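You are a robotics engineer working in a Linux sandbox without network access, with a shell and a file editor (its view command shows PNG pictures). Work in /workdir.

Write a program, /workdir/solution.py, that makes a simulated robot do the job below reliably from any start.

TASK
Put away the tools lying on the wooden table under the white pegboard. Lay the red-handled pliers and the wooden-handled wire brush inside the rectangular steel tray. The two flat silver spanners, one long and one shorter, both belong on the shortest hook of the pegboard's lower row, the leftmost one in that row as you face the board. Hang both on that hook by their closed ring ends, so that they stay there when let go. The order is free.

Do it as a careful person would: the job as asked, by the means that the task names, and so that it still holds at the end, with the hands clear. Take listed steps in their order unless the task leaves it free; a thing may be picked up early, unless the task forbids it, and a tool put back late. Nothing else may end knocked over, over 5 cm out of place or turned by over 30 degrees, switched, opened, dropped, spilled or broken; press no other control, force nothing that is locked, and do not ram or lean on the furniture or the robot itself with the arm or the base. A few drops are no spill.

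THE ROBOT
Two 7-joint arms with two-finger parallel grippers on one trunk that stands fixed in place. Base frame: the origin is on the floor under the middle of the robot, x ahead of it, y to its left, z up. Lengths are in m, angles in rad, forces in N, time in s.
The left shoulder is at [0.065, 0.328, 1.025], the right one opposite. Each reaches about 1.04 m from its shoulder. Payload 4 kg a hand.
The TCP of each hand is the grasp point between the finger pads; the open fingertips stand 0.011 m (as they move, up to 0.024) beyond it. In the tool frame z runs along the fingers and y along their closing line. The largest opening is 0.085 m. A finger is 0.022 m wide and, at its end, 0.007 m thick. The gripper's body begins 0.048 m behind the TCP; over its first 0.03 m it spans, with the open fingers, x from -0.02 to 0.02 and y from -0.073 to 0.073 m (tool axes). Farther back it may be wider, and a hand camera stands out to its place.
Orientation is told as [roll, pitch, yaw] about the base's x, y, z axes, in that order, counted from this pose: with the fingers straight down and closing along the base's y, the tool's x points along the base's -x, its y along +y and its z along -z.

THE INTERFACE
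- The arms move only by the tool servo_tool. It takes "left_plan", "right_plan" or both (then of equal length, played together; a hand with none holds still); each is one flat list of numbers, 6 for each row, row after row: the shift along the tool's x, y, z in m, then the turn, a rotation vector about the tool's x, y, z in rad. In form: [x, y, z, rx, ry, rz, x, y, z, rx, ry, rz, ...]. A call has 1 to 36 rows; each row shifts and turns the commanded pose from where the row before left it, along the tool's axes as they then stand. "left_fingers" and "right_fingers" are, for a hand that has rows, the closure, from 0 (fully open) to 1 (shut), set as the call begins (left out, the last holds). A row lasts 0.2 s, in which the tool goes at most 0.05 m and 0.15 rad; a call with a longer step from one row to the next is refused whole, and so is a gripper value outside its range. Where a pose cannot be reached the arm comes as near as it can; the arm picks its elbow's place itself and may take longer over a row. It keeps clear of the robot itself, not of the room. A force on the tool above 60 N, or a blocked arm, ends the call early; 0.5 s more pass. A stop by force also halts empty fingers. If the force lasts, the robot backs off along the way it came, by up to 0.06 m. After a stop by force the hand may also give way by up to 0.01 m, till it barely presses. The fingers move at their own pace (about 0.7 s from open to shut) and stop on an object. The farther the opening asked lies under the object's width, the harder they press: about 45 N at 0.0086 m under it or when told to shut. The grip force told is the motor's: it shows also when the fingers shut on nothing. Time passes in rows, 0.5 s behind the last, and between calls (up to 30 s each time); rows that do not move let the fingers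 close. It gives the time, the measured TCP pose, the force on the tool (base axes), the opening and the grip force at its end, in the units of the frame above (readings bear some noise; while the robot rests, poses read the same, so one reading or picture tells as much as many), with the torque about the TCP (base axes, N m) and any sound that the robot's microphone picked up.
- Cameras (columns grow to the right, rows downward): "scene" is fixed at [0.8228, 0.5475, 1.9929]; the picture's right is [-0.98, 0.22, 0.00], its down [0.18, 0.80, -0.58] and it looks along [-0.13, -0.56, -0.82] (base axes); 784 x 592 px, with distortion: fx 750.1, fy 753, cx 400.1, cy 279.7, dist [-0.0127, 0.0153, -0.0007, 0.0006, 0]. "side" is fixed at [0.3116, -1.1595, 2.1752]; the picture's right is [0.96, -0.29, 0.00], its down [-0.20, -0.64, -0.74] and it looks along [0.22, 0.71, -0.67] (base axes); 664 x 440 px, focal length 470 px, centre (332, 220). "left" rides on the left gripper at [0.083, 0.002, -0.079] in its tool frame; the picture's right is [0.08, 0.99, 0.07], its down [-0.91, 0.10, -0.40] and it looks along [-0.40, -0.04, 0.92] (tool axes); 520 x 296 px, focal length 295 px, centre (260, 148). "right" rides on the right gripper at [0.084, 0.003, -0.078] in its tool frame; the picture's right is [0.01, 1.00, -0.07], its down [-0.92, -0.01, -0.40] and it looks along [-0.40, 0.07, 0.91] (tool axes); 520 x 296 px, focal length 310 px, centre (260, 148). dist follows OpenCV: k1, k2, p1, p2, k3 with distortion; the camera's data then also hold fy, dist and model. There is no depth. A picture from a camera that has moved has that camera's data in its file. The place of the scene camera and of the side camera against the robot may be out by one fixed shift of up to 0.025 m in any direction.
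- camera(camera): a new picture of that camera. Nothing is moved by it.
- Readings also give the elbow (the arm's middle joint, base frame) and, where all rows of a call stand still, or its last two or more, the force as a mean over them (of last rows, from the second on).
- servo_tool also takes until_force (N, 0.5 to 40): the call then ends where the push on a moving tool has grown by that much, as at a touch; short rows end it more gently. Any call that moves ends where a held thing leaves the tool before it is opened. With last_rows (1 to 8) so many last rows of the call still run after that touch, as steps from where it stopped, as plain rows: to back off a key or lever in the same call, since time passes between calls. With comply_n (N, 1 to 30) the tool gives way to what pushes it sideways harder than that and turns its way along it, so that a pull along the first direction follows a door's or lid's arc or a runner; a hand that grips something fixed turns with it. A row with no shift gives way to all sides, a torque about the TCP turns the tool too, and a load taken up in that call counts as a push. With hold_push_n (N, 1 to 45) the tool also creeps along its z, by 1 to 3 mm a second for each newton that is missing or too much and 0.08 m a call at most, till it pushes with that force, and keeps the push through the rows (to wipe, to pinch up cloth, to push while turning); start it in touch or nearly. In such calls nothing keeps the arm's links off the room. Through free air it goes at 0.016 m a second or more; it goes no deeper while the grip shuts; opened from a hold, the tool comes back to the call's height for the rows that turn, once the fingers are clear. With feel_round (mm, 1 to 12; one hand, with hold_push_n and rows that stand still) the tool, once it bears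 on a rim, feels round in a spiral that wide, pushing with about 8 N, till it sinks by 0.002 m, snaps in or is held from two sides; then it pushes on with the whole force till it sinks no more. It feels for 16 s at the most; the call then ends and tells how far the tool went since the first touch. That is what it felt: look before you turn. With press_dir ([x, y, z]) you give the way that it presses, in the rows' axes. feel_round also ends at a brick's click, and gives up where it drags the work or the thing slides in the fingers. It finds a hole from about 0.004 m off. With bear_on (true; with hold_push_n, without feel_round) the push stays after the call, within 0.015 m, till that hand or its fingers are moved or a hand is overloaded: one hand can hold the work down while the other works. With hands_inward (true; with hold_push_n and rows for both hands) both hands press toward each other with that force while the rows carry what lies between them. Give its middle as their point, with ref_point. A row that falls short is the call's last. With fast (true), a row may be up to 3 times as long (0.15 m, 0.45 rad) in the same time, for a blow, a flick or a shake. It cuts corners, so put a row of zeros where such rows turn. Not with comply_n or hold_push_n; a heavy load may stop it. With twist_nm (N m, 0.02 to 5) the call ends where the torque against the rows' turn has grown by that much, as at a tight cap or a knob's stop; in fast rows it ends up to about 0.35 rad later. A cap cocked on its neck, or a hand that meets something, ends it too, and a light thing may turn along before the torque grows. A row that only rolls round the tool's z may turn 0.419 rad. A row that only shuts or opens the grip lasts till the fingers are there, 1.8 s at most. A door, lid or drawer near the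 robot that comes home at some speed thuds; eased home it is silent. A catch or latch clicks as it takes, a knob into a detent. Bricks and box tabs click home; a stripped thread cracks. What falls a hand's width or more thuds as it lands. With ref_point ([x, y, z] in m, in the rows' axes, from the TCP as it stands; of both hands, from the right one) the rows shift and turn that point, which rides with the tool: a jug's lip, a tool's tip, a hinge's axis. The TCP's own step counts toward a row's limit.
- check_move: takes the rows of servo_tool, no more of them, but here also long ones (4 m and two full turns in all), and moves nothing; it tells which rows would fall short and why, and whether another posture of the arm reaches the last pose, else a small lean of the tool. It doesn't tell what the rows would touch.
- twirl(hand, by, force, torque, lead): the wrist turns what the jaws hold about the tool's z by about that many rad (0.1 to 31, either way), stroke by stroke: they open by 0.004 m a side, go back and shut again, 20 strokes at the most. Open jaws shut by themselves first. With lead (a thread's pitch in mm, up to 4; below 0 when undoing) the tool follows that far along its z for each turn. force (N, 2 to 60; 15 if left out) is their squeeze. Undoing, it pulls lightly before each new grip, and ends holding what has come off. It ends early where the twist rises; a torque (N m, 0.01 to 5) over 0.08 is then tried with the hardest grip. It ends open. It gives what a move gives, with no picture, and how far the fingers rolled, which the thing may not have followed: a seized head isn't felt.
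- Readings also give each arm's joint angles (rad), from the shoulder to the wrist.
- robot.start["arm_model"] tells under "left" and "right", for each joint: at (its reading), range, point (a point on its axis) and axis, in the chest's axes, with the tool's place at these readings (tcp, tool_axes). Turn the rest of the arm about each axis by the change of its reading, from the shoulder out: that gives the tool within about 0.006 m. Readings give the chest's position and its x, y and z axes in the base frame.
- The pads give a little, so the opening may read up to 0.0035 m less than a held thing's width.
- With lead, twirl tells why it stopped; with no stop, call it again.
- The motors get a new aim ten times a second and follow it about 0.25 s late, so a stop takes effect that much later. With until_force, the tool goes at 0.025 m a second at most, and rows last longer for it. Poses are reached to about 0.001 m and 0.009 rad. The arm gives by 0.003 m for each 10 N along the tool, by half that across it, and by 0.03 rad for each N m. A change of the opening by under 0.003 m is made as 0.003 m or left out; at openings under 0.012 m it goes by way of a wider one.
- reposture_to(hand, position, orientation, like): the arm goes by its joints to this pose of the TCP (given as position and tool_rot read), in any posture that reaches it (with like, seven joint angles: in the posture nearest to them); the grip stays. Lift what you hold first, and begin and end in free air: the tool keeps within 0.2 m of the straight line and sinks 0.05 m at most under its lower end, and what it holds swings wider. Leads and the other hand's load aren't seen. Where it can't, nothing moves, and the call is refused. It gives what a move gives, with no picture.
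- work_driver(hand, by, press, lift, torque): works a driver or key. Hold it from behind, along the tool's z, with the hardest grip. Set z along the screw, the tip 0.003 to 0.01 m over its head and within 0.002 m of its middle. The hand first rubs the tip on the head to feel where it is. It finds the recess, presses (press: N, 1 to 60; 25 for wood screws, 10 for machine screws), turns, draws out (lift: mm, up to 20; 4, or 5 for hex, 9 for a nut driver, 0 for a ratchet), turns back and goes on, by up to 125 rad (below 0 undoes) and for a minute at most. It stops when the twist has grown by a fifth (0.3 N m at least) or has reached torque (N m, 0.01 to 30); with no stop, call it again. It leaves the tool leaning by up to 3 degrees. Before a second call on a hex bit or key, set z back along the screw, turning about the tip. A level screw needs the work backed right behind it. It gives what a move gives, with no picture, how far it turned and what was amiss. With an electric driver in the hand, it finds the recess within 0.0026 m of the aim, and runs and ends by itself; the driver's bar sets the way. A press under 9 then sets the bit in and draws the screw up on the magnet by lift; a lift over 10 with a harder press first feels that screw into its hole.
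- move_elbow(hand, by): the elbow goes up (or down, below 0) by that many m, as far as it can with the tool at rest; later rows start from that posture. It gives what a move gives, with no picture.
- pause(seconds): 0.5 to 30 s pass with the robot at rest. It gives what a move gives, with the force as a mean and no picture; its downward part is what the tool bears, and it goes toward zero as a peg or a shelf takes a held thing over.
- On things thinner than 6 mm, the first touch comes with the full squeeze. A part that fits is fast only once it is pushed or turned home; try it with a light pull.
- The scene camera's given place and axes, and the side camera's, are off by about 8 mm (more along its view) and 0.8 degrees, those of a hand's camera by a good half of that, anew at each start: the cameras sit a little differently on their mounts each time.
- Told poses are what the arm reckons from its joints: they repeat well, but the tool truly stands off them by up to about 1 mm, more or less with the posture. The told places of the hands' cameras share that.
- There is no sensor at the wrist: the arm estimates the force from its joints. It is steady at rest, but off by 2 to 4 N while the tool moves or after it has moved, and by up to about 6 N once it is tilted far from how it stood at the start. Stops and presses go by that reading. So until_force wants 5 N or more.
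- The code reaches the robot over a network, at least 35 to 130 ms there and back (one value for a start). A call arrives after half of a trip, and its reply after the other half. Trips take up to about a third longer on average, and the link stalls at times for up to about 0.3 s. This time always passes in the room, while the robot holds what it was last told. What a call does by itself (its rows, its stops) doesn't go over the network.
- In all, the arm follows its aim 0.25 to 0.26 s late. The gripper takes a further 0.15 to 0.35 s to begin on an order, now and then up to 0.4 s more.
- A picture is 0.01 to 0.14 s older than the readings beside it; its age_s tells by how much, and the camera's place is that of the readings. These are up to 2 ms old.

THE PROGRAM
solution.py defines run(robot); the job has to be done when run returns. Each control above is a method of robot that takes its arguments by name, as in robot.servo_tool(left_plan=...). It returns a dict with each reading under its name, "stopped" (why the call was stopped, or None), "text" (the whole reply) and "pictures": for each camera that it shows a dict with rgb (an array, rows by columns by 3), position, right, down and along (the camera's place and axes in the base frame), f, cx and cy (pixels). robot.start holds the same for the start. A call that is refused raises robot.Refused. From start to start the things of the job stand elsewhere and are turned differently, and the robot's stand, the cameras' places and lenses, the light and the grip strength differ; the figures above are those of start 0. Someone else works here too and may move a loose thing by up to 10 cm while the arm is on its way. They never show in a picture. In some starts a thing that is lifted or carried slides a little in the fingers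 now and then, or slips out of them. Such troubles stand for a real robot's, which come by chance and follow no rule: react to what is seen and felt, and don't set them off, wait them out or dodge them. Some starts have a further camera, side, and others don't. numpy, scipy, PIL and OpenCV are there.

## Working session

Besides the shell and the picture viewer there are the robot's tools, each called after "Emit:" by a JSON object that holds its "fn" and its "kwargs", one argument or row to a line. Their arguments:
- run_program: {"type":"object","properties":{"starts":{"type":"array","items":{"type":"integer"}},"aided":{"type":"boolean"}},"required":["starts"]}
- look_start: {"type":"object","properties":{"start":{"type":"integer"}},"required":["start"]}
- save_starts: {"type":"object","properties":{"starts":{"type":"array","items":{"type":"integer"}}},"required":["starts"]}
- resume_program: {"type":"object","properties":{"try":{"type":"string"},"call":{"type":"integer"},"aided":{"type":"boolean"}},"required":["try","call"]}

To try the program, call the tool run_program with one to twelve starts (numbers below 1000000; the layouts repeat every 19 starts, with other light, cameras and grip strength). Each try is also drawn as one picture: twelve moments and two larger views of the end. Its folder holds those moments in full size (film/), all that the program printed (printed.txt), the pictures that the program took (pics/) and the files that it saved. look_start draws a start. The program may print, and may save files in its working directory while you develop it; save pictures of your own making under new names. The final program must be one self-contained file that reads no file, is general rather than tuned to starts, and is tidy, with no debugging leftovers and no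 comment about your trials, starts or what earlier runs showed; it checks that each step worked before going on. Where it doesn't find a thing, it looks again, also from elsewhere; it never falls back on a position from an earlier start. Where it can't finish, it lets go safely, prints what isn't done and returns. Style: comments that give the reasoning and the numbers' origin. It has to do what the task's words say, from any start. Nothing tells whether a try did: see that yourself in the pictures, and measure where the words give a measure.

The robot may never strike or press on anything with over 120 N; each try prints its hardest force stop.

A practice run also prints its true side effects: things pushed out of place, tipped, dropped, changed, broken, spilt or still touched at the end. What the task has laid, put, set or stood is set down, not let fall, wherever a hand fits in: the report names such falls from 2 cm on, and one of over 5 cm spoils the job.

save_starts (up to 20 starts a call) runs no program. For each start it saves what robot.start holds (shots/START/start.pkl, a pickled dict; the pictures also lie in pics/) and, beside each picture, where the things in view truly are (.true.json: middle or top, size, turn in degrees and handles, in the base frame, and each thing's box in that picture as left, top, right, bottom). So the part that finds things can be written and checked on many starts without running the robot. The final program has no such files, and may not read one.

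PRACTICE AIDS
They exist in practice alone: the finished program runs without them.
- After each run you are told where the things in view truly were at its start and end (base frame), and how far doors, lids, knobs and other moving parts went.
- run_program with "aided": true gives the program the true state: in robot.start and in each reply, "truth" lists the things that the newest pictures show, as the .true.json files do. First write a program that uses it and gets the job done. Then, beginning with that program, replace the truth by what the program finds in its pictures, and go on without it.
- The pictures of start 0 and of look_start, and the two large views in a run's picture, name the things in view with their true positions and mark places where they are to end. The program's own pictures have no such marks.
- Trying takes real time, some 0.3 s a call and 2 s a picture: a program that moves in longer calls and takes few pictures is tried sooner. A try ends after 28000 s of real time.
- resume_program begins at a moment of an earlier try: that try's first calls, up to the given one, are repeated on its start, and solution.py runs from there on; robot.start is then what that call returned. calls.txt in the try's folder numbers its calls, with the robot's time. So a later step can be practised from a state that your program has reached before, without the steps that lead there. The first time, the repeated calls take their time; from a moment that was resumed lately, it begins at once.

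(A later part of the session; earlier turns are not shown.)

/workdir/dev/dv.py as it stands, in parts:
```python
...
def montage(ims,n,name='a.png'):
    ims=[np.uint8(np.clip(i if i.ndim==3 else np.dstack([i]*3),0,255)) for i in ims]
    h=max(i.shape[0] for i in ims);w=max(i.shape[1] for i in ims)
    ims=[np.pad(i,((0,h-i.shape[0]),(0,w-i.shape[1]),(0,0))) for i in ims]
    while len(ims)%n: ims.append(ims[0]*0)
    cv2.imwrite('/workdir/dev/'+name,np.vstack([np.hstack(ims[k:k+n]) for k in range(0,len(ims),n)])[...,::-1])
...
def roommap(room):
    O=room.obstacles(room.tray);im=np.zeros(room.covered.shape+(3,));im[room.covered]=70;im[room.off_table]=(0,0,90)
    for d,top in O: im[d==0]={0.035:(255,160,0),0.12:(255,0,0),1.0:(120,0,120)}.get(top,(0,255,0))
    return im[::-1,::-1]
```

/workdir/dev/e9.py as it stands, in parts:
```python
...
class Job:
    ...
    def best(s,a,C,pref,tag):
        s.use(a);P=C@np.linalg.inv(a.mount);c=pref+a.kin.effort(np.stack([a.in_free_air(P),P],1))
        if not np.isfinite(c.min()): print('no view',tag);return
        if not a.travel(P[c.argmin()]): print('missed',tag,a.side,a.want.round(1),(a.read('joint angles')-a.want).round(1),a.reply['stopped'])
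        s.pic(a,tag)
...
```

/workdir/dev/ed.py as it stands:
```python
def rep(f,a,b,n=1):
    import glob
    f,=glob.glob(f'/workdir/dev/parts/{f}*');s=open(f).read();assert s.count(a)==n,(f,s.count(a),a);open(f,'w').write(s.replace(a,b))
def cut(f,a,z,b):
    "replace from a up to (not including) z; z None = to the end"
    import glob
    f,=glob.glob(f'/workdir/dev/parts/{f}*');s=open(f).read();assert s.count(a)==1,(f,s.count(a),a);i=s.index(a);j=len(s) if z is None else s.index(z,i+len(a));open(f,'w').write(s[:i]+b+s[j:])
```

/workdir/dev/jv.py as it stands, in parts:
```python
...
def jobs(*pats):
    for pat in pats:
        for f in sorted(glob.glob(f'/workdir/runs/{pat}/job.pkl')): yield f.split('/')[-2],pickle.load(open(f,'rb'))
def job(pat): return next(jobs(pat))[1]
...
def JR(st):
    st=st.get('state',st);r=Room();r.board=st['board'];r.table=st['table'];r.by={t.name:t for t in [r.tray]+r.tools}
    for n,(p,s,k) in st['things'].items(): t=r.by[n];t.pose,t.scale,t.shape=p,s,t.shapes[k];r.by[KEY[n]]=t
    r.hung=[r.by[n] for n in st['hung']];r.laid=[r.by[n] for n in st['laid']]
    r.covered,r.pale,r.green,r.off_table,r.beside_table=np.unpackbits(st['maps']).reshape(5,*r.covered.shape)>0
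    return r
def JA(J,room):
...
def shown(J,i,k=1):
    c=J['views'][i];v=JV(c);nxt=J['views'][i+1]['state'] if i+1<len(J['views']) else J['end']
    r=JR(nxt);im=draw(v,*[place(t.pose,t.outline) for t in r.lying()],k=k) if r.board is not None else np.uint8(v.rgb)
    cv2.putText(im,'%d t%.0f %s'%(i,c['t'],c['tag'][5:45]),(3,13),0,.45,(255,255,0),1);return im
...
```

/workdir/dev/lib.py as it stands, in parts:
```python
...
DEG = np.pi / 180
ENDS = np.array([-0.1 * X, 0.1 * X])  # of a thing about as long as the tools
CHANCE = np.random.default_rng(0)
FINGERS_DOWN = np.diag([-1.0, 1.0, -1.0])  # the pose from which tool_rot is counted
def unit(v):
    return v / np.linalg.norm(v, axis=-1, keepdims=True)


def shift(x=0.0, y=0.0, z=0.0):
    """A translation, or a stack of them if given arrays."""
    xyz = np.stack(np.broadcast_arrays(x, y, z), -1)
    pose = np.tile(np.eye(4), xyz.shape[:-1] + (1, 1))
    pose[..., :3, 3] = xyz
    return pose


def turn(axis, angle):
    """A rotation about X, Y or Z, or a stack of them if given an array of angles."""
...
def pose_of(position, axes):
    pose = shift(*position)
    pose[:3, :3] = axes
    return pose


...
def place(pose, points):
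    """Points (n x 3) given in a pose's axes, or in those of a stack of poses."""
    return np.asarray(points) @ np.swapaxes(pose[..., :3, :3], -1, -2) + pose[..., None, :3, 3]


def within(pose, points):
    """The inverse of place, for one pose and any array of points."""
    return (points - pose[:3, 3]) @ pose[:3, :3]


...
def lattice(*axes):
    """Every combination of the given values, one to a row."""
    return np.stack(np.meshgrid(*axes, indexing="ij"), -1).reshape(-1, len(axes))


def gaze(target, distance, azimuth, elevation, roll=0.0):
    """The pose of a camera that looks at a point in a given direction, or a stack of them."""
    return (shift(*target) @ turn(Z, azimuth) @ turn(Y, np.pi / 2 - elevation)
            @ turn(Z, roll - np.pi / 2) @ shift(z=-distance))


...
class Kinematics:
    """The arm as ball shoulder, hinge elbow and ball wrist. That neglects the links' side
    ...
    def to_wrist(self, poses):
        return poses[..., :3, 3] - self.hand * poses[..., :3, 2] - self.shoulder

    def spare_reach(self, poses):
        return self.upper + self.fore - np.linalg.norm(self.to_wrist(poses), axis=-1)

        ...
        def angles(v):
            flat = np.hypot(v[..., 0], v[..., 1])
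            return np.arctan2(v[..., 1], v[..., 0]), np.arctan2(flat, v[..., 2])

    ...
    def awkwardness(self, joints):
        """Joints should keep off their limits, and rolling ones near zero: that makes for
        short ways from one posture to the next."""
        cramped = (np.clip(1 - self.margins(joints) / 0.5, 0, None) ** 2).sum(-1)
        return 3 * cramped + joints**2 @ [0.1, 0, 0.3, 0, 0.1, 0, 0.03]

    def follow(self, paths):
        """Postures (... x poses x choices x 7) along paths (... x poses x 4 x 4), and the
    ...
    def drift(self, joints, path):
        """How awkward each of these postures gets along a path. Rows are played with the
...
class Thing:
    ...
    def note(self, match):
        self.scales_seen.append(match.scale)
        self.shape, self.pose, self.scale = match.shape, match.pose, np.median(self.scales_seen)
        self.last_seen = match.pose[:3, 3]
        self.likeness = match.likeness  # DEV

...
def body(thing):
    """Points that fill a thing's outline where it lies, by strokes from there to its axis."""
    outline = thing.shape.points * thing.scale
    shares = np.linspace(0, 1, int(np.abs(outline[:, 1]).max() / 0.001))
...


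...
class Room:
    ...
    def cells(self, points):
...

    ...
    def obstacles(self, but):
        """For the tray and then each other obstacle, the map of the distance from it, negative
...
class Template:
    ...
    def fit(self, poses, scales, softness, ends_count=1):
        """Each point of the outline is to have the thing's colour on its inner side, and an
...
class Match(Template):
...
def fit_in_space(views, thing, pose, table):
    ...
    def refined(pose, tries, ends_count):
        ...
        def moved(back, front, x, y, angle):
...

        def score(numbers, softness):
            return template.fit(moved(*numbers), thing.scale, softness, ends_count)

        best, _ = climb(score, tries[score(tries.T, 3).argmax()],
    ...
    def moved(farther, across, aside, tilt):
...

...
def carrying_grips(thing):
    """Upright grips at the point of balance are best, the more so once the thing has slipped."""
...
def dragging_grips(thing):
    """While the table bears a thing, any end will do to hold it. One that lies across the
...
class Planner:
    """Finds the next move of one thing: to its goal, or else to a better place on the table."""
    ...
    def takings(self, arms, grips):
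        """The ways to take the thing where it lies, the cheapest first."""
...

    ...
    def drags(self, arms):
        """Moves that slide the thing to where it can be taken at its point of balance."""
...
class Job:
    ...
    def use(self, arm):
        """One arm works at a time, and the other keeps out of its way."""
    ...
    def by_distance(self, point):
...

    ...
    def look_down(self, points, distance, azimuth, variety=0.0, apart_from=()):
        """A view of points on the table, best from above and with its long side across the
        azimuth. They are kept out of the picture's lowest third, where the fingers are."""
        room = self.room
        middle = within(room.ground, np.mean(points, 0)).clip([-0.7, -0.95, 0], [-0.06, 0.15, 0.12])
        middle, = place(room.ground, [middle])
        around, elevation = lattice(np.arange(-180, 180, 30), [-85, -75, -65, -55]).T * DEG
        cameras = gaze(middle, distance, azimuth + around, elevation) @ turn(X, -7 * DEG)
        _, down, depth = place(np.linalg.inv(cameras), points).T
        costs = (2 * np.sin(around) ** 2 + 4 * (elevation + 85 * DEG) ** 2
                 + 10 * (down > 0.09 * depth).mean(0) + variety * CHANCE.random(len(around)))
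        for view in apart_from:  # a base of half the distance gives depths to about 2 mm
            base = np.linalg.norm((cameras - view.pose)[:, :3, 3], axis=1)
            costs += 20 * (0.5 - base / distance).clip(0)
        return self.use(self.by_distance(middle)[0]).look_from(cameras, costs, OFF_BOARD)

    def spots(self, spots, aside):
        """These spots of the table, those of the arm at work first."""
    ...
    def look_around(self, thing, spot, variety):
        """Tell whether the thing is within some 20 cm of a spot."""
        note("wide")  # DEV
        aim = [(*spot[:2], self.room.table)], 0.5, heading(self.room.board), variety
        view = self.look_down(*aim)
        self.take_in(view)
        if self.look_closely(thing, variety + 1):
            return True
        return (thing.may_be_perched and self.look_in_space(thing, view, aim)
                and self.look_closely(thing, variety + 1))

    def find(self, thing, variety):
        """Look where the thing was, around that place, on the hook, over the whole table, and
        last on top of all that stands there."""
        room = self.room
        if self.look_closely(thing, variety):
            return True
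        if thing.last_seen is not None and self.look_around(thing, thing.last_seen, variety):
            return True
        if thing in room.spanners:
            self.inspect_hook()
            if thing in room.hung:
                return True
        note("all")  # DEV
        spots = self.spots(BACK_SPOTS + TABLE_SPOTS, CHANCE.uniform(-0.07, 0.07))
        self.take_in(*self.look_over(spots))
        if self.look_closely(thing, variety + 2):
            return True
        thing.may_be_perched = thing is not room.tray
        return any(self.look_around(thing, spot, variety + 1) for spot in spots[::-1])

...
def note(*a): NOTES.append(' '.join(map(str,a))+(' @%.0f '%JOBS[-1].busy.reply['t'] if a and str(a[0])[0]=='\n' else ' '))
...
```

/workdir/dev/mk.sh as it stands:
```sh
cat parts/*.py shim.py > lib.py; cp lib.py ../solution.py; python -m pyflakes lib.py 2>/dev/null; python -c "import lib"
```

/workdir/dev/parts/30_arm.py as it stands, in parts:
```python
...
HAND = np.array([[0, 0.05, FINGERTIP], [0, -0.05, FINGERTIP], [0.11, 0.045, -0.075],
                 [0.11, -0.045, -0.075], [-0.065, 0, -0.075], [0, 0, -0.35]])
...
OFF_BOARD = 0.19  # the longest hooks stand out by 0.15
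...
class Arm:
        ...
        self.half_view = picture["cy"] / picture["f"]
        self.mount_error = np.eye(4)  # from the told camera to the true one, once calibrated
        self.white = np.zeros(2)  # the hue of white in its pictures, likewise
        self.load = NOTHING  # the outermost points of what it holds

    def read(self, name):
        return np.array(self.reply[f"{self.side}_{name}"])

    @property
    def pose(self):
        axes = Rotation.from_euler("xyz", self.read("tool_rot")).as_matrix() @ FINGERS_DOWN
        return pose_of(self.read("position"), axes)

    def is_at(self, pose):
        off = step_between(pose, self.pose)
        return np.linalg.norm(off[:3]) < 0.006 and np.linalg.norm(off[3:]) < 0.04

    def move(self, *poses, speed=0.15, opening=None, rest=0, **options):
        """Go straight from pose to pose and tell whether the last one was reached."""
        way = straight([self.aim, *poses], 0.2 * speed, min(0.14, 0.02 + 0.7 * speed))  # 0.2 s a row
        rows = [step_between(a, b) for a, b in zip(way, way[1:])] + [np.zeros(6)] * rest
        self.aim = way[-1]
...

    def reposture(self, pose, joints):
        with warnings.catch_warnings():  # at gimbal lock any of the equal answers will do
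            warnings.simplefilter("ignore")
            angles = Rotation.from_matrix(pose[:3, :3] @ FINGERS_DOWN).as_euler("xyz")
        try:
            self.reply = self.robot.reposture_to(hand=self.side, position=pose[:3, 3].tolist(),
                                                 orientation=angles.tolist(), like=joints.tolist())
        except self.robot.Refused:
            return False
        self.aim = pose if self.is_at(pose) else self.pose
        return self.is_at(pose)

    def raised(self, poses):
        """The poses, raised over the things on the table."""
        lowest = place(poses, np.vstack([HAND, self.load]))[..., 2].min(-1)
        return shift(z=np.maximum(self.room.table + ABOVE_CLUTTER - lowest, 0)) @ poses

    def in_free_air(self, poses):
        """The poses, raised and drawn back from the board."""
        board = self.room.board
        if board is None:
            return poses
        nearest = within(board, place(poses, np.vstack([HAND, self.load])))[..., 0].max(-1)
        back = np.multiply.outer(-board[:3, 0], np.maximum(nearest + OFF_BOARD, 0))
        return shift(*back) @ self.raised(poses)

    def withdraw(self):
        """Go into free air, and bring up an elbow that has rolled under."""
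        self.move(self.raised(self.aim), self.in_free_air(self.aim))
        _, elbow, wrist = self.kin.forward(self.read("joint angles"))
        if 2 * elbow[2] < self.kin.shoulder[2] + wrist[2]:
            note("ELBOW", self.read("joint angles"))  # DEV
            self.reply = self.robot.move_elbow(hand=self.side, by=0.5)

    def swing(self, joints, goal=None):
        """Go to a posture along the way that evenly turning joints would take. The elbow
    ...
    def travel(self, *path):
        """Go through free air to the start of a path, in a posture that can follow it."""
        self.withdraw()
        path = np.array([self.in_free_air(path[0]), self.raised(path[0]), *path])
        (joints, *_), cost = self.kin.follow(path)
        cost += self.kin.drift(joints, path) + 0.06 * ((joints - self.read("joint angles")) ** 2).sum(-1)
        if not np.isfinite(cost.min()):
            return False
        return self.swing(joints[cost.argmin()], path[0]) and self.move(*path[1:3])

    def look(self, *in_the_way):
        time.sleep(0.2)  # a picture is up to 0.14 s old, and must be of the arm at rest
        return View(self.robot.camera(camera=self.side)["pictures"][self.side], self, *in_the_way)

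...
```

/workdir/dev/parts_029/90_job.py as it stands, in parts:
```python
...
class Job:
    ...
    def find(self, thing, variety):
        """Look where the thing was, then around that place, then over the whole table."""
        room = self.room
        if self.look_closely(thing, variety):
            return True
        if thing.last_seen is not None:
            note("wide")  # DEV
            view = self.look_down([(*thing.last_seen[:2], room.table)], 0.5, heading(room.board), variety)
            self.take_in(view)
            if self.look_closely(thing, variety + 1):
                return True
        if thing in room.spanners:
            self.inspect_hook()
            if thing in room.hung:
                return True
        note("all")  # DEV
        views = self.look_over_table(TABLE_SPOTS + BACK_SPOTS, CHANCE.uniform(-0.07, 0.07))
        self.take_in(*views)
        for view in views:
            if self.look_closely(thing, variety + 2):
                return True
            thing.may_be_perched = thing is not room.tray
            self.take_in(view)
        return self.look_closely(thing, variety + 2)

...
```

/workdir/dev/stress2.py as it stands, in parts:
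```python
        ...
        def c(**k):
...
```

```bash
cd /workdir/dev; sh mk.sh; python notes.py '030_*' | grep -v '^[BP] ' | cut -c1-250
```

```text
== 030_start21
S @430 .64 layL0(7) .70/2 .76/0 z-.1 w18.0 .65/2 dz0 
S @477 .64 hangL50(1) .78/4 .76/1 z-.3 w17.7 .72/2 r0.46 DROP h0.65 SLIP 
S @520 wide 3d .28 True hung 0/0 all wide 3d .28 True wide 3d .28 True wide 3d .28 [75 44] 3d .28 True wide 3d .28 True wide 3d .28 True wide 3d .33 [129 -33] 3d .47 [-73 92] .64 None 
L @922 .70 hangL42(6) .80/5 .82/1 z-.0 w22.3 .80/2 r0.49 r0.40 ok hung 34/47 hung 35/48 
S @1037 3d .30 [0 0] .64 dragL45(96) .02/6 MOVED 
S @1092 3d .28 True wide 3d .28 True hung 34/45 all wide 3d .28 True wide 3d .28 [0 0] 3d .28 True wide 3d .28 True wide 3d .28 True wide 3d .28 True wide 3d .28 [129 -22] 3d .50 [0 0] .64 dragL45(28) .01/23 MOVED 
S @1567 3d .28 True wide 3d .28 True hung 34/47 all wide 3d .28 True wide 3d .29 [31 28] 3d .28 True wide 3d .28 True wide 3d .28 True wide 3d .28 True wide 3d .33 [0 0] 3d .54 [-30 87] .64 None hung 33/46 
S @2024 3d .35 [146 -12] .64 None hung 34/49 <Not put away: S.>
== 030_start22
S @431 .70 layR18(8) .76/2 .80/3 z-1.2 w18.0 .77/0 dz-0 
S @502 .72 hangL50(1) .81/3 .59/0 z-1.8 w17.7 .42/1 STOP@545 SLIP 
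S @549 wide 3d .48 [0 0] .72 hangL50(1) .81/2 .58/0 z-1.8 w17.7 .42/1 STOP@644 SLIP 
S @648 wide 3d .48 [0 0] .70 hangL50(1) .82/2 .56/0 z-1.8 w17.7 .42/1 r0.55 r0.36 ok hung 28/0 
L @792 .75 hangL50(1) .80/3 .82/1 z-1.5 w22.9 .82/0 DROP h0.02 STOP@835 SLIP 
L @838 wide 3d .50 [0 0] .75 hangL50(2) .86/4 .76/0 z-1.9 w22.3 .74/8 REFUSED r0.56 r0.45 ok STOP@934 stopped in row 3 (left hand): the arm was blocked (forearm on something outside); the comm ELBOW [.239 2.105 2.972 1.389 -2.529 .098 -.328] REFUSED
== 030_start26
S @852 .56 hangL46(2) .70/5 .73/1 z-.3 w17.5 .73/0 r0.52 r0.44 ok hung 29/0 
L @932 .71 layR0(9) .66/3 .73/2 z0.0 w22.7 .76/1 dz0 
L @1000 .66 hangL50(3) .86/5 .86/1 z-.1 w22.4 .84/7 r0.53 r0.43 ok hung 59/40 hung 59/40 <All four tools are put away.>
== 030_start28
S @312 .74 hangL50(2) .77/2 .76/1 z1.0 w17.6 .70/1 REFUSED DROP h0.67 SLIP 
S @375 wide 3d .50 [60 122] .44 layL18(62) 
L @408 .72 hangL50(2) .81/2 .84/1 z0.9 w22.9 .85/1 DROP h0.65 SLIP 
L @460 wide 3d .28 True 3d .46 [66 116] 3d .47 [66 117] .60 layL18(54) hung 0/0 
S @624 3d .37 [62 120] .49 layL18(61) .75/1 .77/2 notouch w18.0 .73/1 dz5 
S @700 .71 hangL50(1) .85/2 .83/1 z0.9 w17.6 .82/1 r0.53 r0.39 ok hung 28/0 
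L @798 3d .31 [0 0] .60 hangL50(87) .26/3 INWAY 
L @864 3d .38 [0 0] .60 hangL50(87) hung 27/0 
L @960 3d .38 [0 0] .60 hangL50(87) .24/3 INWAY 
L @1022 3d .39 [0 0] .60 hangL50(87) hung 29/0 <Not put away: L.>
== 030_start33
S @529 .74 hangL42(2) .77/4 .78/1 z0.4 w17.3 .77/0 r0.49 r0.42 ok hung 29/0 
L @610 .81 hangL50(3) .85/7 .77/1 z0.1 w22.9 .77/3 r0.55 r0.45 ok hung 60/37 hung 59/37 <All four tools are put away.>
== 030_start40
S @315 .67 layL0(7) .67/1 .68/5 z-.1 w18.2 .82/3 dz-0 
S @369 .72 hangL50(1) .81/3 .79/0 z-.6 w17.5 .76/2 DROP h0.66 SLIP 
S @410 wide 3d .28 True hung 0/0 all wide 3d .28 True wide 3d .28 True wide 3d .28 True wide 3d .28 True wide 3d .28 True wide 3d .28 True wide 3d .42 [133 70] 3d .45 [133 69] .72 layL0(56) 
L @766 .68 layL0(8) .62/2 .78/4 z0.4 w23.1 .84/1 dz-1 
L @834 .73 hangL50(2) .84/3 .83/1 z-.6 w22.4 .79/1 r0.54 DROP h0.66 SLIP 
L @880 wide 3d .28 True hung 0/0 all wide 3d .28 True wide 3d .28 True wide 3d .28 True wide 3d .28 True wide 3d .28 True wide 3d .30 [107 -51] 3d .36 [0 0] .73 hangL50(68) hung 0/0 
S @1299 wide 3d .28 True hung 0/0 all wide 3d .29 [0 0] 3d .28 True wide 3d .28 True wide 3d .28 True wide 3d .28 True wide 3d .28 True wide 3d .28 True wide 3d .34 [133 71] 3d .42 [131 70] .43 layL0(57) .63/6 .63/2 z14.1 z14.3 FINGER 
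S @1730 3d .42 [132 69] .43 layL0(57) 
L @1776 3d .41 [91 -26] .73 None hung 0/0 
S @1852 3d .43 [133 69] .43 layL0(55) .64/6 .62/2 z13.0 z12.8 FINGER 
S @1911 3d .40 [132 70] .43 layL0(57) .37/8 .47/1 z13.0 z13.2 FINGER 
S @2000 3d .39 [133 70] .44 layL0(57) 
L @2039 3d .62 [161 0] .73 None hung 0/0 <Not put away: S, L.>
```

```bash
cd /workdir/dev; python jv.py 030_start22 880 940 m | cut -c1-230 | sed 's/F \[[^]]*\] //'; python - <<'E'
from jv import *
for s,J in jobs('02[5-9]_*','030_*'):
    M=J['moves']
    for k,m in enumerate(M):
        if 'refused' in m and m['call']!='move_elbow':
            p=M[k-1];print(s,k,m['tag'][16:40],m['refused'][:60],np.round(p[p['side']+'_joint angles'],1))
E
```

```text
102 reposture_to reposture swing travel carry lay it found no way there; nothing moved
104 reposture_to reposture swing travel carry lay it found no way there; nothing moved
106 reposture_to reposture swing travel carry lay it found no way there; nothing moved
110 reposture_to reposture swing travel put_back it found no way there; nothing moved
149 reposture_to reposture swing travel carry lay it found no way there; nothing moved
151 reposture_to reposture swing travel carry lay it found no way there; nothing moved
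391 882.8 servo l move withdraw travel reach_down [0.641, 0.037, 0.922] w 0.0853 [0.6, 0.8, -0.4, 1.5, -1.8, -1.1, 1.1]  
392 885.0 servo l move swing travel reach_down [0.789, 0.03, 0.924] w 0.0853 [0.2, 0.9, -0.4, 1.4, -1.4, -0.4, 1.4]  
393 887.8 servo l move swing travel reach_down [0.8, 0.098, 0.923] w 0.0853 [-0.4, 1.2, -1.3, 1.3, -1.8, -0.5, 3.0]  
394 892.5 repos l reposture swing travel reach_down [0.8, 0.098, 0.921] w 0.0853 [0.1, 0.8, -0.0, 1.3, -1.2, 0.5, 1.6]  
395 893.5 servo l move travel reach_down [0.8, 0.098, 0.878] w 0.0853 [0.1, 0.9, -0.1, 1.4, -1.3, 0.4, 1.8]  
397 897.5 servo l move reach_down [0.801, 0.1, 0.805] w 0.0412 [-0.0, 1.1, -0.3, 1.4, -1.4, 0.3, 2.1]  
399 899.2 servo l move feel_down reach_down [0.801, 0.1, 0.787] w 0.0412 [-0.0, 1.1, -0.3, 1.4, -1.5, 0.3, 2.1]  
400 902.3 servo l move feel_down reach_down [0.801, 0.1, 0.777] w 0.0412 [-0.1, 1.1, -0.3, 1.4, -1.5, 0.3, 2.2] stopped in row 12 (left hand): the force on the tool changed by as muc 
401 903.1 servo l move reach_down [0.8, 0.099, 0.777] w 0.0412 [-0.1, 1.1, -0.3, 1.4, -1.6, 0.3, 2.2]  
402 905.1 servo l move close pick_up [0.801, 0.099, 0.778] w 0.0223 [-0.1, 1.1, -0.3, 1.4, -1.6, 0.3, 2.2]  
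404 906.9 servo l move pick_up [0.801, 0.1, 0.796] w 0.0223 [-0.0, 1.1, -0.3, 1.4, -1.5, 0.3, 2.1]  
405 908.8 servo l move withdraw carry hang [0.773, 0.098, 0.928] w 0.0223 [0.1, 0.8, -0.1, 1.4, -1.2, 0.4, 1.7]  
406 913.0 servo l move swing travel carry hang [0.739, 0.272, 1.411] w 0.0223 [1.2, 0.3, 1.3, 1.5, -2.6, 0.1, 2.3]  
407 reposture_to reposture swing travel carry hang it found no way there; nothing moved
408 914.7 servo l move travel carry hang [0.851, 0.281, 1.411] w 0.0223 [0.4, 0.4, 0.5, 1.2, -2.4, -0.0, 2.2]  
410 917.2 servo l move hang [0.879, 0.283, 1.388] w 0.0223 [0.4, 0.5, 0.4, 1.1, -2.4, -0.1, 2.2]  
412 925.2 servo l move thread hang [0.971, 0.291, 1.304] w 0.0223 [0.2, 1.8, 2.9, 0.7, -3.0, -0.2, 0.2]  
413 927.6 servo l move thread hang [0.972, 0.292, 1.297] w 0.0223 [0.2, 1.8, 2.7, 0.7, -2.6, -0.3, -0.0] stopped in row 9 (left hand): the force on the tool changed by as much 
414 929.6 servo l move let_go hang [0.971, 0.29, 1.297] w 0.0412 [0.2, 1.8, 2.7, 0.7, -2.6, -0.3, -0.0]  
415 931.4 servo l move let_go hang [0.92, 0.288, 1.25] w 0.0412 [0.3, 2.0, 2.8, 1.1, -2.5, -0.1, -0.2]  
416 932.2 servo l move [0.92, 0.288, 1.25] w 0.0412 [0.3, 2.0, 2.8, 1.1, -2.5, -0.1, -0.2]  
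417 933.5 servo l move withdraw [0.854, 0.285, 1.252] w 0.0412 [0.2, 2.1, 3.0, 1.4, -2.5, 0.1, -0.3] stopped in row 3 (left hand): the arm was blocked (forearm on somethin 
418 move_elbow withdraw 0.5 is not a number from -0.4 to 0.4
026_start3 188 travel carry lay it found no way there; nothing moved [ 0.2  1.3 -0.1  0.  -0.4  1.7  0.9]
026_start3 190 travel carry lay it found no way there; nothing moved [ 0.2  1.2  0.1  0.  -0.3  1.8  0.3]
026_start3 246 travel carry lay it found no way there; nothing moved [ 0.2  1.3 -0.3  0.  -0.2  1.7  0.8]
026_start9 194 travel carry hang it found no way there; nothing moved [-0.4  0.1 -0.3  1.5  2.8  0.1 -2.7]
027_start17 237 travel carry hang it found no way there; nothing moved [ 0.1  0.1  0.2  1.5 -2.4  0.   2.3]
027_start20 132 travel carry lay it found no way there; nothing moved [ 0.5  1.2  0.1  0.   0.2  1.6 -0.3]
028_start18 397 travel carry hang it found no way there; nothing moved [ 0.2  0.1  0.3  1.4 -0.5  0.2  0.4]
029_start28 132 travel carry lay it found no way there; nothing moved [ 0.1  1.1 -0.1  0.   0.1  1.9 -0. ]
030_start21 142 travel put_back it found no way there; nothing moved [-1.1  0.6 -1.3  2.2  0.8  0.4 -0. ]
030_start22 101 travel carry lay it found no way there; nothing moved [ 0.1  1.3 -0.3  0.  -0.4  1.7  1. ]
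030_start22 103 travel carry lay it found no way there; nothing moved [ 0.1  1.2 -0.1  0.  -0.3  1.8  0.6]
030_start22 105 travel carry lay it found no way there; nothing moved [ 0.1  1.2  0.4  0.  -0.1  1.9 -0.5]
030_start22 109 travel put_back it found no way there; nothing moved [ 0.1  1.1  0.3  0.1 -0.   1.9 -0.5]
030_start22 148 travel carry lay it found no way there; nothing moved [ 0.1  1.3  0.2  0.  -0.8  1.7  0.9]
030_start22 150 travel carry lay it found no way there; nothing moved [ 0.1  1.2  0.4  0.  -0.8  1.8  0.5]
030_start22 406 travel carry hang it found no way there; nothing moved [ 1.2  0.3  1.3  1.5 -2.6  0.1  2.3]
030_start28 172 travel carry hang it found no way there; nothing moved [-0.3  0.1 -0.1  1.5 -2.2  0.   2.3]
```

```bash
cd /workdir/dev; diff -rq parts parts_030; cmp lib.py ../solution.py; python notes.py '030_start22' | grep '^[BP] ' | cut -c1-250; python jv.py 030_start22 205 300 m | cut -c1-200 | sed 's/F \[[^]]*\] //' | head -40
```

```text
B @153 .90 layR45(5) .94/1 .86/1 w30.1 .89/0 REFUSED REFUSED REFUSED put back REFUSED <the right hand doesn't get the B to its place.> 
B @258 3d .85 [0 0] .91 layR45(5) .94/2 .84/2 w30.1 .89/2 REFUSED REFUSED dz2 
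P @353 .92 layR0(0) .93/2 .88/3 z-.0 w48.4 .89/1 dz3 
89 208.3 servo r move swing travel reach_down [0.725, -0.046, 0.935] w 0.0853 [0.1, 1.0, -0.5, 0.8, 0.2, 1.2, 0.3]  
90 211.1 servo r move swing travel reach_down [0.762, -0.046, 0.923] w 0.0853 [-0.0, 1.3, -0.9, 0.4, 0.1, 1.4, 1.4]  
91 213.5 repos r reposture swing travel reach_down [0.762, -0.046, 0.923] w 0.0853 [0.0, 1.3, -0.4, 0.4, -0.4, 1.4, 1.5]  
92 214.4 servo r move travel reach_down [0.762, -0.046, 0.895] w 0.0853 [0.0, 1.3, -0.4, 0.5, -0.4, 1.4, 1.5]  
94 217.8 servo r move reach_down [0.763, -0.046, 0.832] w 0.048 [0.0, 1.3, -0.4, 0.5, -0.4, 1.3, 1.6]  
96 220.3 servo r move reach_down [0.762, -0.046, 0.794] w 0.048 [0.0, 1.4, -0.4, 0.5, -0.4, 1.2, 1.7]  
97 222.1 servo r move close pick_up [0.762, -0.046, 0.794] w 0.0301 [0.0, 1.4, -0.4, 0.5, -0.4, 1.2, 1.7]  
99 223.9 servo r move pick_up [0.763, -0.046, 0.815] w 0.0301 [0.0, 1.4, -0.4, 0.5, -0.4, 1.3, 1.6]  
100 225.7 servo r move withdraw carry lay [0.762, -0.046, 0.944] w 0.0301 [0.0, 1.3, -0.4, 0.3, -0.4, 1.5, 1.5]  
101 227.3 servo r move swing travel carry lay [0.762, -0.09, 0.966] w 0.0301 [0.1, 1.3, -0.3, 0.0, -0.4, 1.7, 1.0]  
102 reposture_to reposture swing travel carry lay it found no way there; nothing moved
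103 229.3 servo r move swing travel carry lay [0.758, -0.152, 0.988] w 0.0301 [0.1, 1.2, -0.1, 0.0, -0.3, 1.8, 0.6]  
104 reposture_to reposture swing travel carry lay it found no way there; nothing moved
105 232.5 servo r move swing travel carry lay [0.746, -0.348, 0.998] w 0.0301 [0.1, 1.2, 0.4, 0.0, -0.1, 1.9, -0.5]  
106 reposture_to reposture swing travel carry lay it found no way there; nothing moved
107 233.4 servo r move [0.746, -0.348, 0.998] w 0.0301 [0.1, 1.2, 0.4, 0.0, -0.1, 1.9, -0.5]  
108 236.6 servo r move withdraw travel put_back [0.744, -0.348, 1.004] w 0.0301 [0.1, 1.2, 0.3, 0.0, -0.1, 1.9, -0.5]  
109 237.4 servo r move swing travel put_back [0.744, -0.348, 1.004] w 0.0301 [0.1, 1.1, 0.3, 0.1, -0.0, 1.9, -0.5]  
110 reposture_to reposture swing travel put_back it found no way there; nothing moved
111 240.3 servo r move swing travel put_back [0.759, -0.194, 0.998] w 0.0301 [0.1, 1.2, -0.0, 0.0, -0.3, 1.8, 0.4]  
112 244.6 repos r reposture swing travel put_back [0.762, -0.046, 0.944] w 0.0301 [0.1, 1.2, -0.1, 0.4, -0.7, 1.5, 1.5]  
113 246.1 servo r move travel put_back [0.763, -0.047, 0.925] w 0.0301 [0.1, 1.2, -0.0, 0.4, -0.8, 1.5, 1.6]  
114 247.7 servo r move put_back [0.762, -0.047, 0.845] w 0.0301 [0.1, 1.3, -0.0, 0.5, -0.8, 1.3, 1.7]  
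115 250.4 servo r move put_back [0.764, -0.046, 0.798] w 0.0301 [0.1, 1.4, -0.1, 0.5, -0.8, 1.3, 1.7]  
116 252.4 servo r move let_go put_back [0.764, -0.046, 0.798] w 0.0384 [0.1, 1.4, -0.1, 0.5, -0.8, 1.3, 1.7]  
117 254.0 servo r move let_go put_back [0.762, -0.046, 0.852] w 0.0384 [0.1, 1.3, -0.1, 0.5, -0.8, 1.3, 1.7]  
118 255.0 servo r move [0.762, -0.046, 0.852] w 0.0484 [0.1, 1.3, -0.1, 0.5, -0.8, 1.4, 1.7]  
119 256.9 servo r move withdraw [0.763, -0.046, 0.923] w 0.0484 [0.1, 1.2, -0.1, 0.4, -0.7, 1.5, 1.6]  
120 258.3 servo r move [0.763, -0.046, 0.923] w 0.0853 [0.1, 1.2, -0.1, 0.4, -0.7, 1.5, 1.6]  
121 260.9 servo r move swing travel look_closely fin [0.738, -0.159, 0.96] w 0.0853 [0.2, 1.0, 0.2, 0.7, -0.6, 1.5, 0.7]  
122 263.3 servo r move swing travel look_closely fin [0.696, -0.279, 1.024] w 0.0853 [0.3, 0.7, 0.6, 0.9, -0.4, 1.4, -0.1]  
123 265.7 repos r reposture swing travel look_closel [0.694, -0.278, 1.025] w 0.0853 [0.1, 0.7, -0.0, 0.9, 0.0, 1.4, -0.3]  
124 268.1 servo r move swing travel look_closely fin [0.634, -0.397, 1.114] w 0.0853 [0.3, 0.4, 0.3, 1.2, 0.2, 1.3, -1.1]  
126 271.7 servo r move swing travel look_closely fin [0.691, -0.074, 1.004] w 0.0853 [0.4, 0.6, -0.0, 1.2, 0.2, 0.9, -0.6]  
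128 274.4 servo r move swing travel look_in_space lo [0.632, 0.068, 0.962] w 0.0853 [0.5, 0.6, -0.1, 1.7, 0.1, 0.1, -0.5]  
129 276.7 repos r reposture swing travel look_in_spa [0.632, 0.068, 0.962] w 0.0853 [0.6, 0.6, -0.0, 1.7, -0.3, 0.1, -0.1]  
130 279.1 servo r move swing travel look_in_space lo [0.592, -0.076, 0.939] w 0.0853 [1.1, 0.6, 0.5, 2.1, -0.8, -0.4, 0.1]  
131 281.2 repos r reposture swing travel look_in_spa [0.593, -0.076, 0.939] w 0.0853 [0.7, 0.5, 0.0, 2.1, -1.0, -0.6, 0.4]  
133 284.0 servo r move swing travel look_in_space lo [0.645, -0.137, 0.929] w 0.0853 [0.6, 0.6, 0.6, 1.8, -1.1, 0.6, 1.2]  
134 285.6 repos r reposture swing travel look_in_spa [0.645, -0.137, 0.929] w 0.0853 [0.4, 0.5, 0.3, 1.7, -0.9, 0.5, 1.0]  
```

```bash
cd /workdir/dev; cat > t62.py <<'E'
from jv import *
def P(m):
    h=m['side'];return pose_of(m[h+'_position'],Rotation.from_euler('xyz',m[h+'_tool_rot']).as_matrix()@FINGERS_DOWN)
R=[];C=[]
for s,J in jobs('02[7-9]_*','030_*'):
    M=[m for m in J['moves'] if 'refused' not in m and m['call']!='camera'];kin={}
    for k,m in enumerate(M):
        if m['tag']=='move travel carry hang':
            e=k
            while e+1<len(M) and 'hang' in M[e+1]['tag'] and 'let_go' not in M[e+1]['tag']: e+=1
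            if 'thread' not in M[e]['tag']: continue
            h=m['side'];K=Kinematics(J['start']['arm_model'][h],J['start']['chest position']);q=np.array([x[h+'_joint angles'] for x in M[k-1:e+1]]);path=np.array([P(x) for x in M[k-1:e+1]])
            (js,*_),c=K.follow(path);d=K.drift(js,path);o=np.argsort(c+d)[:3]
            R.append((K.awkwardness(q).max(),K.drift(q[:1],path)[0],d[o[0]],s,q[0],q[-1],js[o[0]],(c+d)[o]));C.append((s,K,q,path))
R.sort(key=lambda r:-r[0]);print(len(R));np.set_printoptions(precision=1)
for r in R[:9]+R[len(R)//2:][:1]: print('act %.1f pred %.1f best %.1f'%r[:3],r[3][:3],r[3][9:],*r[4:])
print(np.percentile([r[1]-r[2] for r in R],[0,50,90,95,100]),K.low,K.high)
E
python t62.py
```

```text
53
act 6.7 pred 35.1 best 0.4 030 22 [ 1.2  0.3  1.3  1.5 -2.6  0.1  2.3] [ 0.2  1.8  2.7  0.7 -2.6 -0.3 -0. ] [ 0.2  0.2  0.   1.5 -1.2 -0.3  1.2] [1.9 2.5 3.4]
act 2.8 pred 50.2 best 2.4 030 21 [ 0.  -0.2  0.6  1.7 -2.2 -0.3  2.3] [ 1.7 -1.2  1.8  1.4  0.5 -1.1  0.9] [ 0.3 -0.2  0.8  1.7 -2.  -0.4  2.1] [5.7 6.  6.4]
act 2.1 pred 2.4 best 2.4 027 21 [ 0.3 -0.3  0.7  1.7 -1.9 -0.4  2.1] [ 1.8 -1.1  2.   1.4  0.5 -1.2  0.7] [ 0.3 -0.3  0.8  1.7 -2.  -0.4  2.1] [5.8 6.  6.4]
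act 1.1 pred 1.1 best 0.4 029 30 [ 0.5  0.3  0.2  1.2  1.5  1.  -1.5] [ 0.1  1.2  0.6  0.8  2.3  1.1 -2.7] [ 0.4  0.3 -0.   1.2 -1.6 -1.1  1.6] [1.5 1.6 2.2]
act 0.8 pred 0.8 best 0.4 029 30 [ 0.4  0.4  0.   1.1  1.5  1.1 -1.5] [ 0.1  1.1  0.4  0.8  2.3  1.1 -2.6] [ 0.   0.5 -0.6  1.1 -1.3 -1.3  1.6] [1.6 1.6 2.1]
act 0.8 pred 17.6 best 0.8 027 17 [ 0.1  0.1  0.2  1.5 -2.4  0.   2.3] [-0.4  1.3 -1.   0.7  0.6 -1.   0.4] [-1.   0.3 -1.2  1.5 -1.4 -0.3  1.6] [3.3 3.5 4.2]
act 0.7 pred 0.6 best 0.6 027 7 [ 0.2  0.2  0.   1.4 -1.4 -0.3  1.4] [ 0.   1.3 -0.2  0.3  0.1 -0.9  0.2] [ 0.2  0.2  0.   1.4 -1.5 -0.3  1.4] [2.8 3.  3.8]
act 0.7 pred 0.7 best 0.6 028 24 [ 0.2 -0.1  0.2  1.5 -1.9 -0.7  2. ] [-0.2  0.8  0.4  1.5 -0.3 -1.2  0.1] [-0.1 -0.   0.   1.5 -2.  -0.7  2. ] [3.  4.9 5.1]
act 0.7 pred 0.7 best 0.2 028 28 [-0.9  0.3 -1.1  1.4 -1.3 -0.3  1.6] [-0.3  1.4 -1.2  0.5  0.8 -0.9  0.4] [-0.1  0.1  0.   1.5 -1.  -0.1  1. ] [2.8 3.  3.2]
act 0.4 pred 0.4 best 0.3 027 20 [ 0.9 -0.   0.3  1.6 -1.5 -1.3  1.5] [ 0.3  0.9  0.6  1.6 -0.7 -1.4  0.1] [ 0.6  0.   0.   1.6 -1.5 -1.3  1.5] [1.2 3.1 4.1]
[-1.   0.   0.4 24.  47.8] [-3.1 -2.2 -3.1  0.  -3.1 -2.  -3.1] [3.1 2.2 3.1 2.5 3.1 2.  3.1]
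```

```bash
cd /workdir/dev; python - <<'E'
from jv import *
ims=[]
for s,t,n in (('030_start40',410,3),('030_start21',520,3),('030_start28',798,1),('030_start28',835,1),('030_start40',1700,1)):
    J=job(s);I=[i for i,c in enumerate(J['views']) if c['t']>t][:n];print(s,I);ims+=[shown(J,i) for i in I]
montage(ims,3)
E
```

```text
030_start40 [38, 39, 40]
030_start21 [46, 47, 48]
030_start28 [67]
030_start28 [70]
030_start40 [154]
```

View /workdir/dev/a.png

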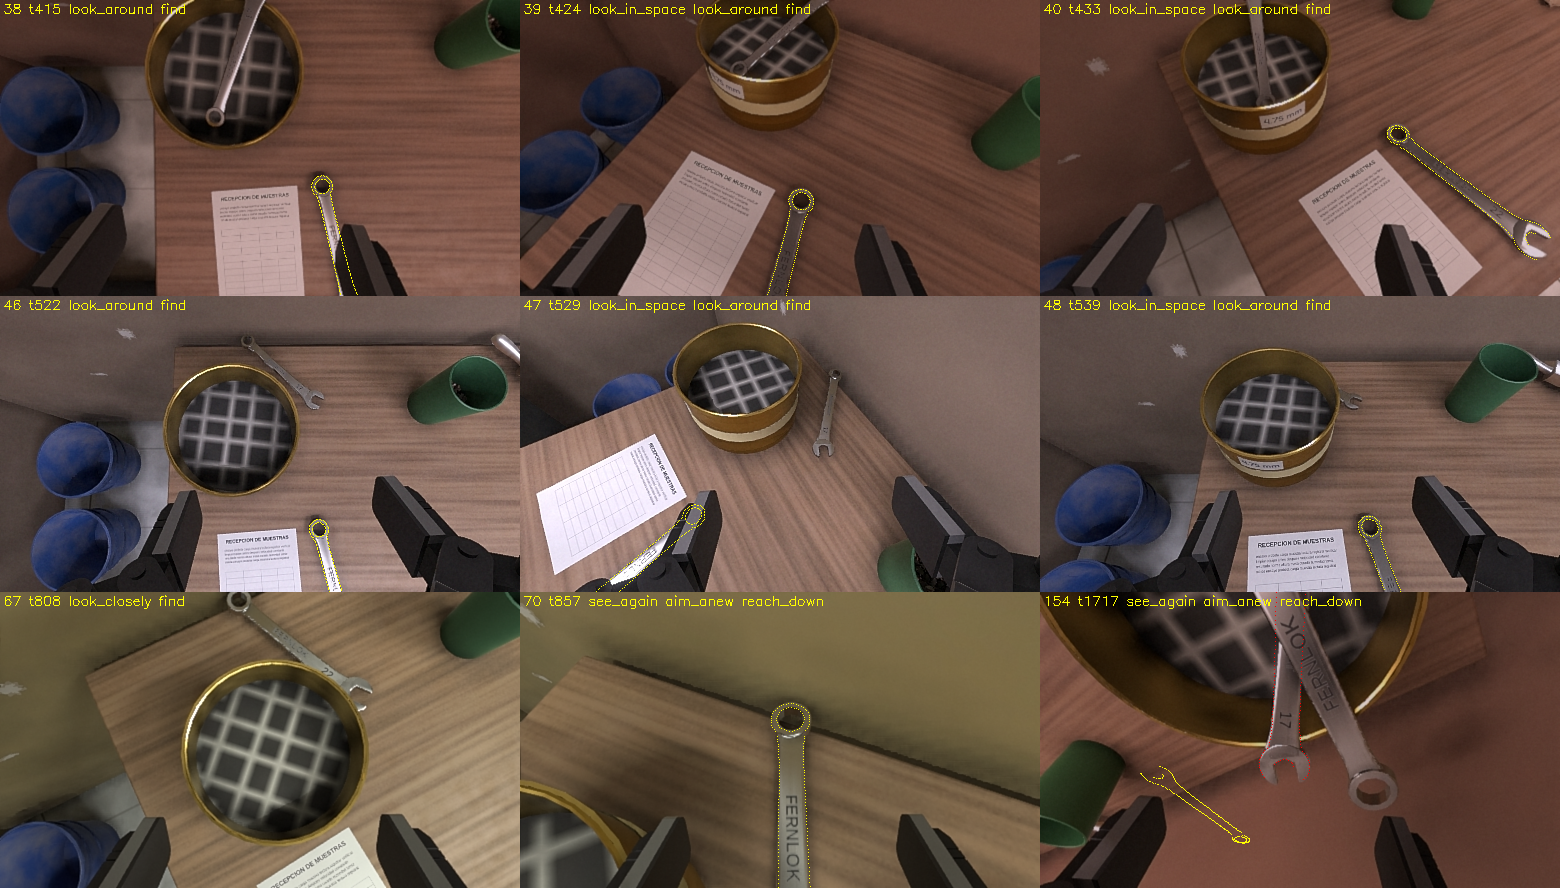

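```bash
cd /workdir/dev; cat > p20.py <<'E'
from ed import *
rep('30','''            self.reply = self.robot.move_elbow(hand=self.side, by=0.5)''','''            self.ask("move_elbow", by=0.4)''')
cut('30','''        try:
            self.reply = self.robot.reposture_to(''','    def raised(','''        if self.ask("reposture_to", position=pose[:3, 3].tolist(), orientation=angles.tolist(),
                    like=joints.tolist()):
            self.aim = pose if self.is_at(pose) else self.pose

''')
rep('30','''    def reposture(self''','''    def ask(self, control, **arguments):
        """Call a control that the robot may refuse, and tell whether it didn't."""
        try:
            self.reply = getattr(self.robot, control)(hand=self.side, **arguments)
        except self.robot.Refused:
            return False
        return True

    def reposture(self''')
cut('30','''        """The poses, raised and drawn back from the board."""''','    def withdraw(','''        """The poses, raised, and drawn back from the board and from the limit of reach."""
        board = self.room.board
        if board is None:
            return poses
        nearest = within(board, place(poses, np.vstack([HAND, self.load])))[..., 0].max(-1)
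        back = np.multiply.outer(-board[:3, 0], np.maximum(nearest + OFF_BOARD, 0))
        poses = shift(*back) @ self.raised(poses)
        x, y, _ = unit(self.kin.to_wrist(poses)).T * np.minimum(self.kin.spare_reach(poses) - 0.02, 0)
        return shift(x, y) @ poses

''')
cut('30','        (joints, *_), cost = self.kin.follow(path)','    def look(self','''        (postures, *_), costs = self.kin.follow(path)
        drifts = self.kin.drift(postures, path)
        costs += drifts + 0.06 * ((postures - self.joints) ** 2).sum(-1)
        choices = [choice for choice in np.argsort(costs)[:4] if np.isfinite(costs[choice])]
        if not choices or not self.swing(postures[choices[0]], path[0]):
            return False
        # Near a straight wrist the robot may refuse the best posture, but take the next best.
        for choice in choices:
            if self.kin.drift(self.joints[None], path)[0] < drifts[choice] + 3:
                break
            note("REPOSTURE")  # DEV
            self.reposture(path[0], postures[choice])
        return self.move(*path[1:3])

''')
rep('30','self.read("joint angles")','self.joints',4)
rep('30','''    @property
    def pose(self):''','''    @property
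    def joints(self):
        return self.read("joint angles")

    @property
    def pose(self):''')
rep('65','''            return template.fit(moved(*numbers), thing.scale, softness, ends_count)
''','''            poses = moved(*numbers)
            sunk = table - 0.008 - place(poses, ENDS)[..., 2].min(1)
            return template.fit(poses, thing.scale, softness, ends_count) - 20 * sunk.clip(0)
''')
cut('90','        around, elevation = lattice(np.arange(-180','        return self.use(self.by_distance(middle)','''        around, elevation, farther = lattice(
            np.arange(-180, 180, 30) * DEG, np.arange(-85, -50, 10) * DEG,
            [0, 0.1, 0.2] if apart_from else [0]).T
        cameras = gaze(middle, distance + farther, azimuth + around, elevation) @ turn(X, -7 * DEG)
        _, down, depth = place(np.linalg.inv(cameras), points).T
        costs = (2 * np.sin(around) ** 2 + 4 * (elevation + 85 * DEG) ** 2 + 15 * farther
                 + 10 * (down > 0.09 * depth).mean(0) + variety * CHANCE.random(len(around)))
        for view in apart_from:  # lines of sight 0.5 rad apart give depths to about 2 mm
            sights = unit(middle - cameras[:, :3, 3]) - unit(middle - view.pose[:3, 3])
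            costs += 20 * (0.5 - np.linalg.norm(sights, axis=1)).clip(0)
''')
rep('90','aim = [(*spot[:2], self.room.table)], 0.5,','aim = [(*spot[:2], self.room.table + 0.06)], 0.48,')
rep('90','''        return any(self.look_around(thing, spot, variety + 1) for spot in spots[::-1])''','''        if thing.last_seen is not None:
            spots.sort(key=lambda spot: np.linalg.norm(spot - thing.last_seen))
        return any(self.look_around(thing, spot, variety + 1) for spot in spots)''')
E
python p20.py; sh mk.sh; cat > t63.py <<'E'
from jv import *
J=job('030_start28');room=JR(J['views'][70]);th=room.by['long spanner'];arms=JA(J,room);p=Planner(room,th)
print([round(t[0]) for t in p.takings(arms,carrying_grips(th))])
print([(round(t[0]),t[2].purpose,round(t[2].pose[0,3]*1e3),round(np.arcsin(t[2].pose[2,0])/DEG)) for t in p.takings(arms,dragging_grips(th))]);print([m[0].round() for m in p.drags(arms)])
im=roommap(room)[::-1,::-1].copy();d,top=p.obstacles[-2];im[d<0]+=np.uint8([60,0,0]);im[p.obstacles[-1][0]<0]=(0,90,0);im[room.cells(body(th))]=255
montage([cv2.resize(im[::-1,::-1][:200,40:340],None,fx=2,fy=2)],1)
E
python t63.py
```

```text
[88, 88, 90]
[(78, 'drag', -113, 33), (79, 'drag', -76, 33), (82, 'drag', -115, 45), (82, 'drag', -78, 45), (83, 'drag', -111, -22)]
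[np.float64(192.0), np.float64(199.0), np.float64(202.0), np.float64(198.0), np.float64(196.0)]
```

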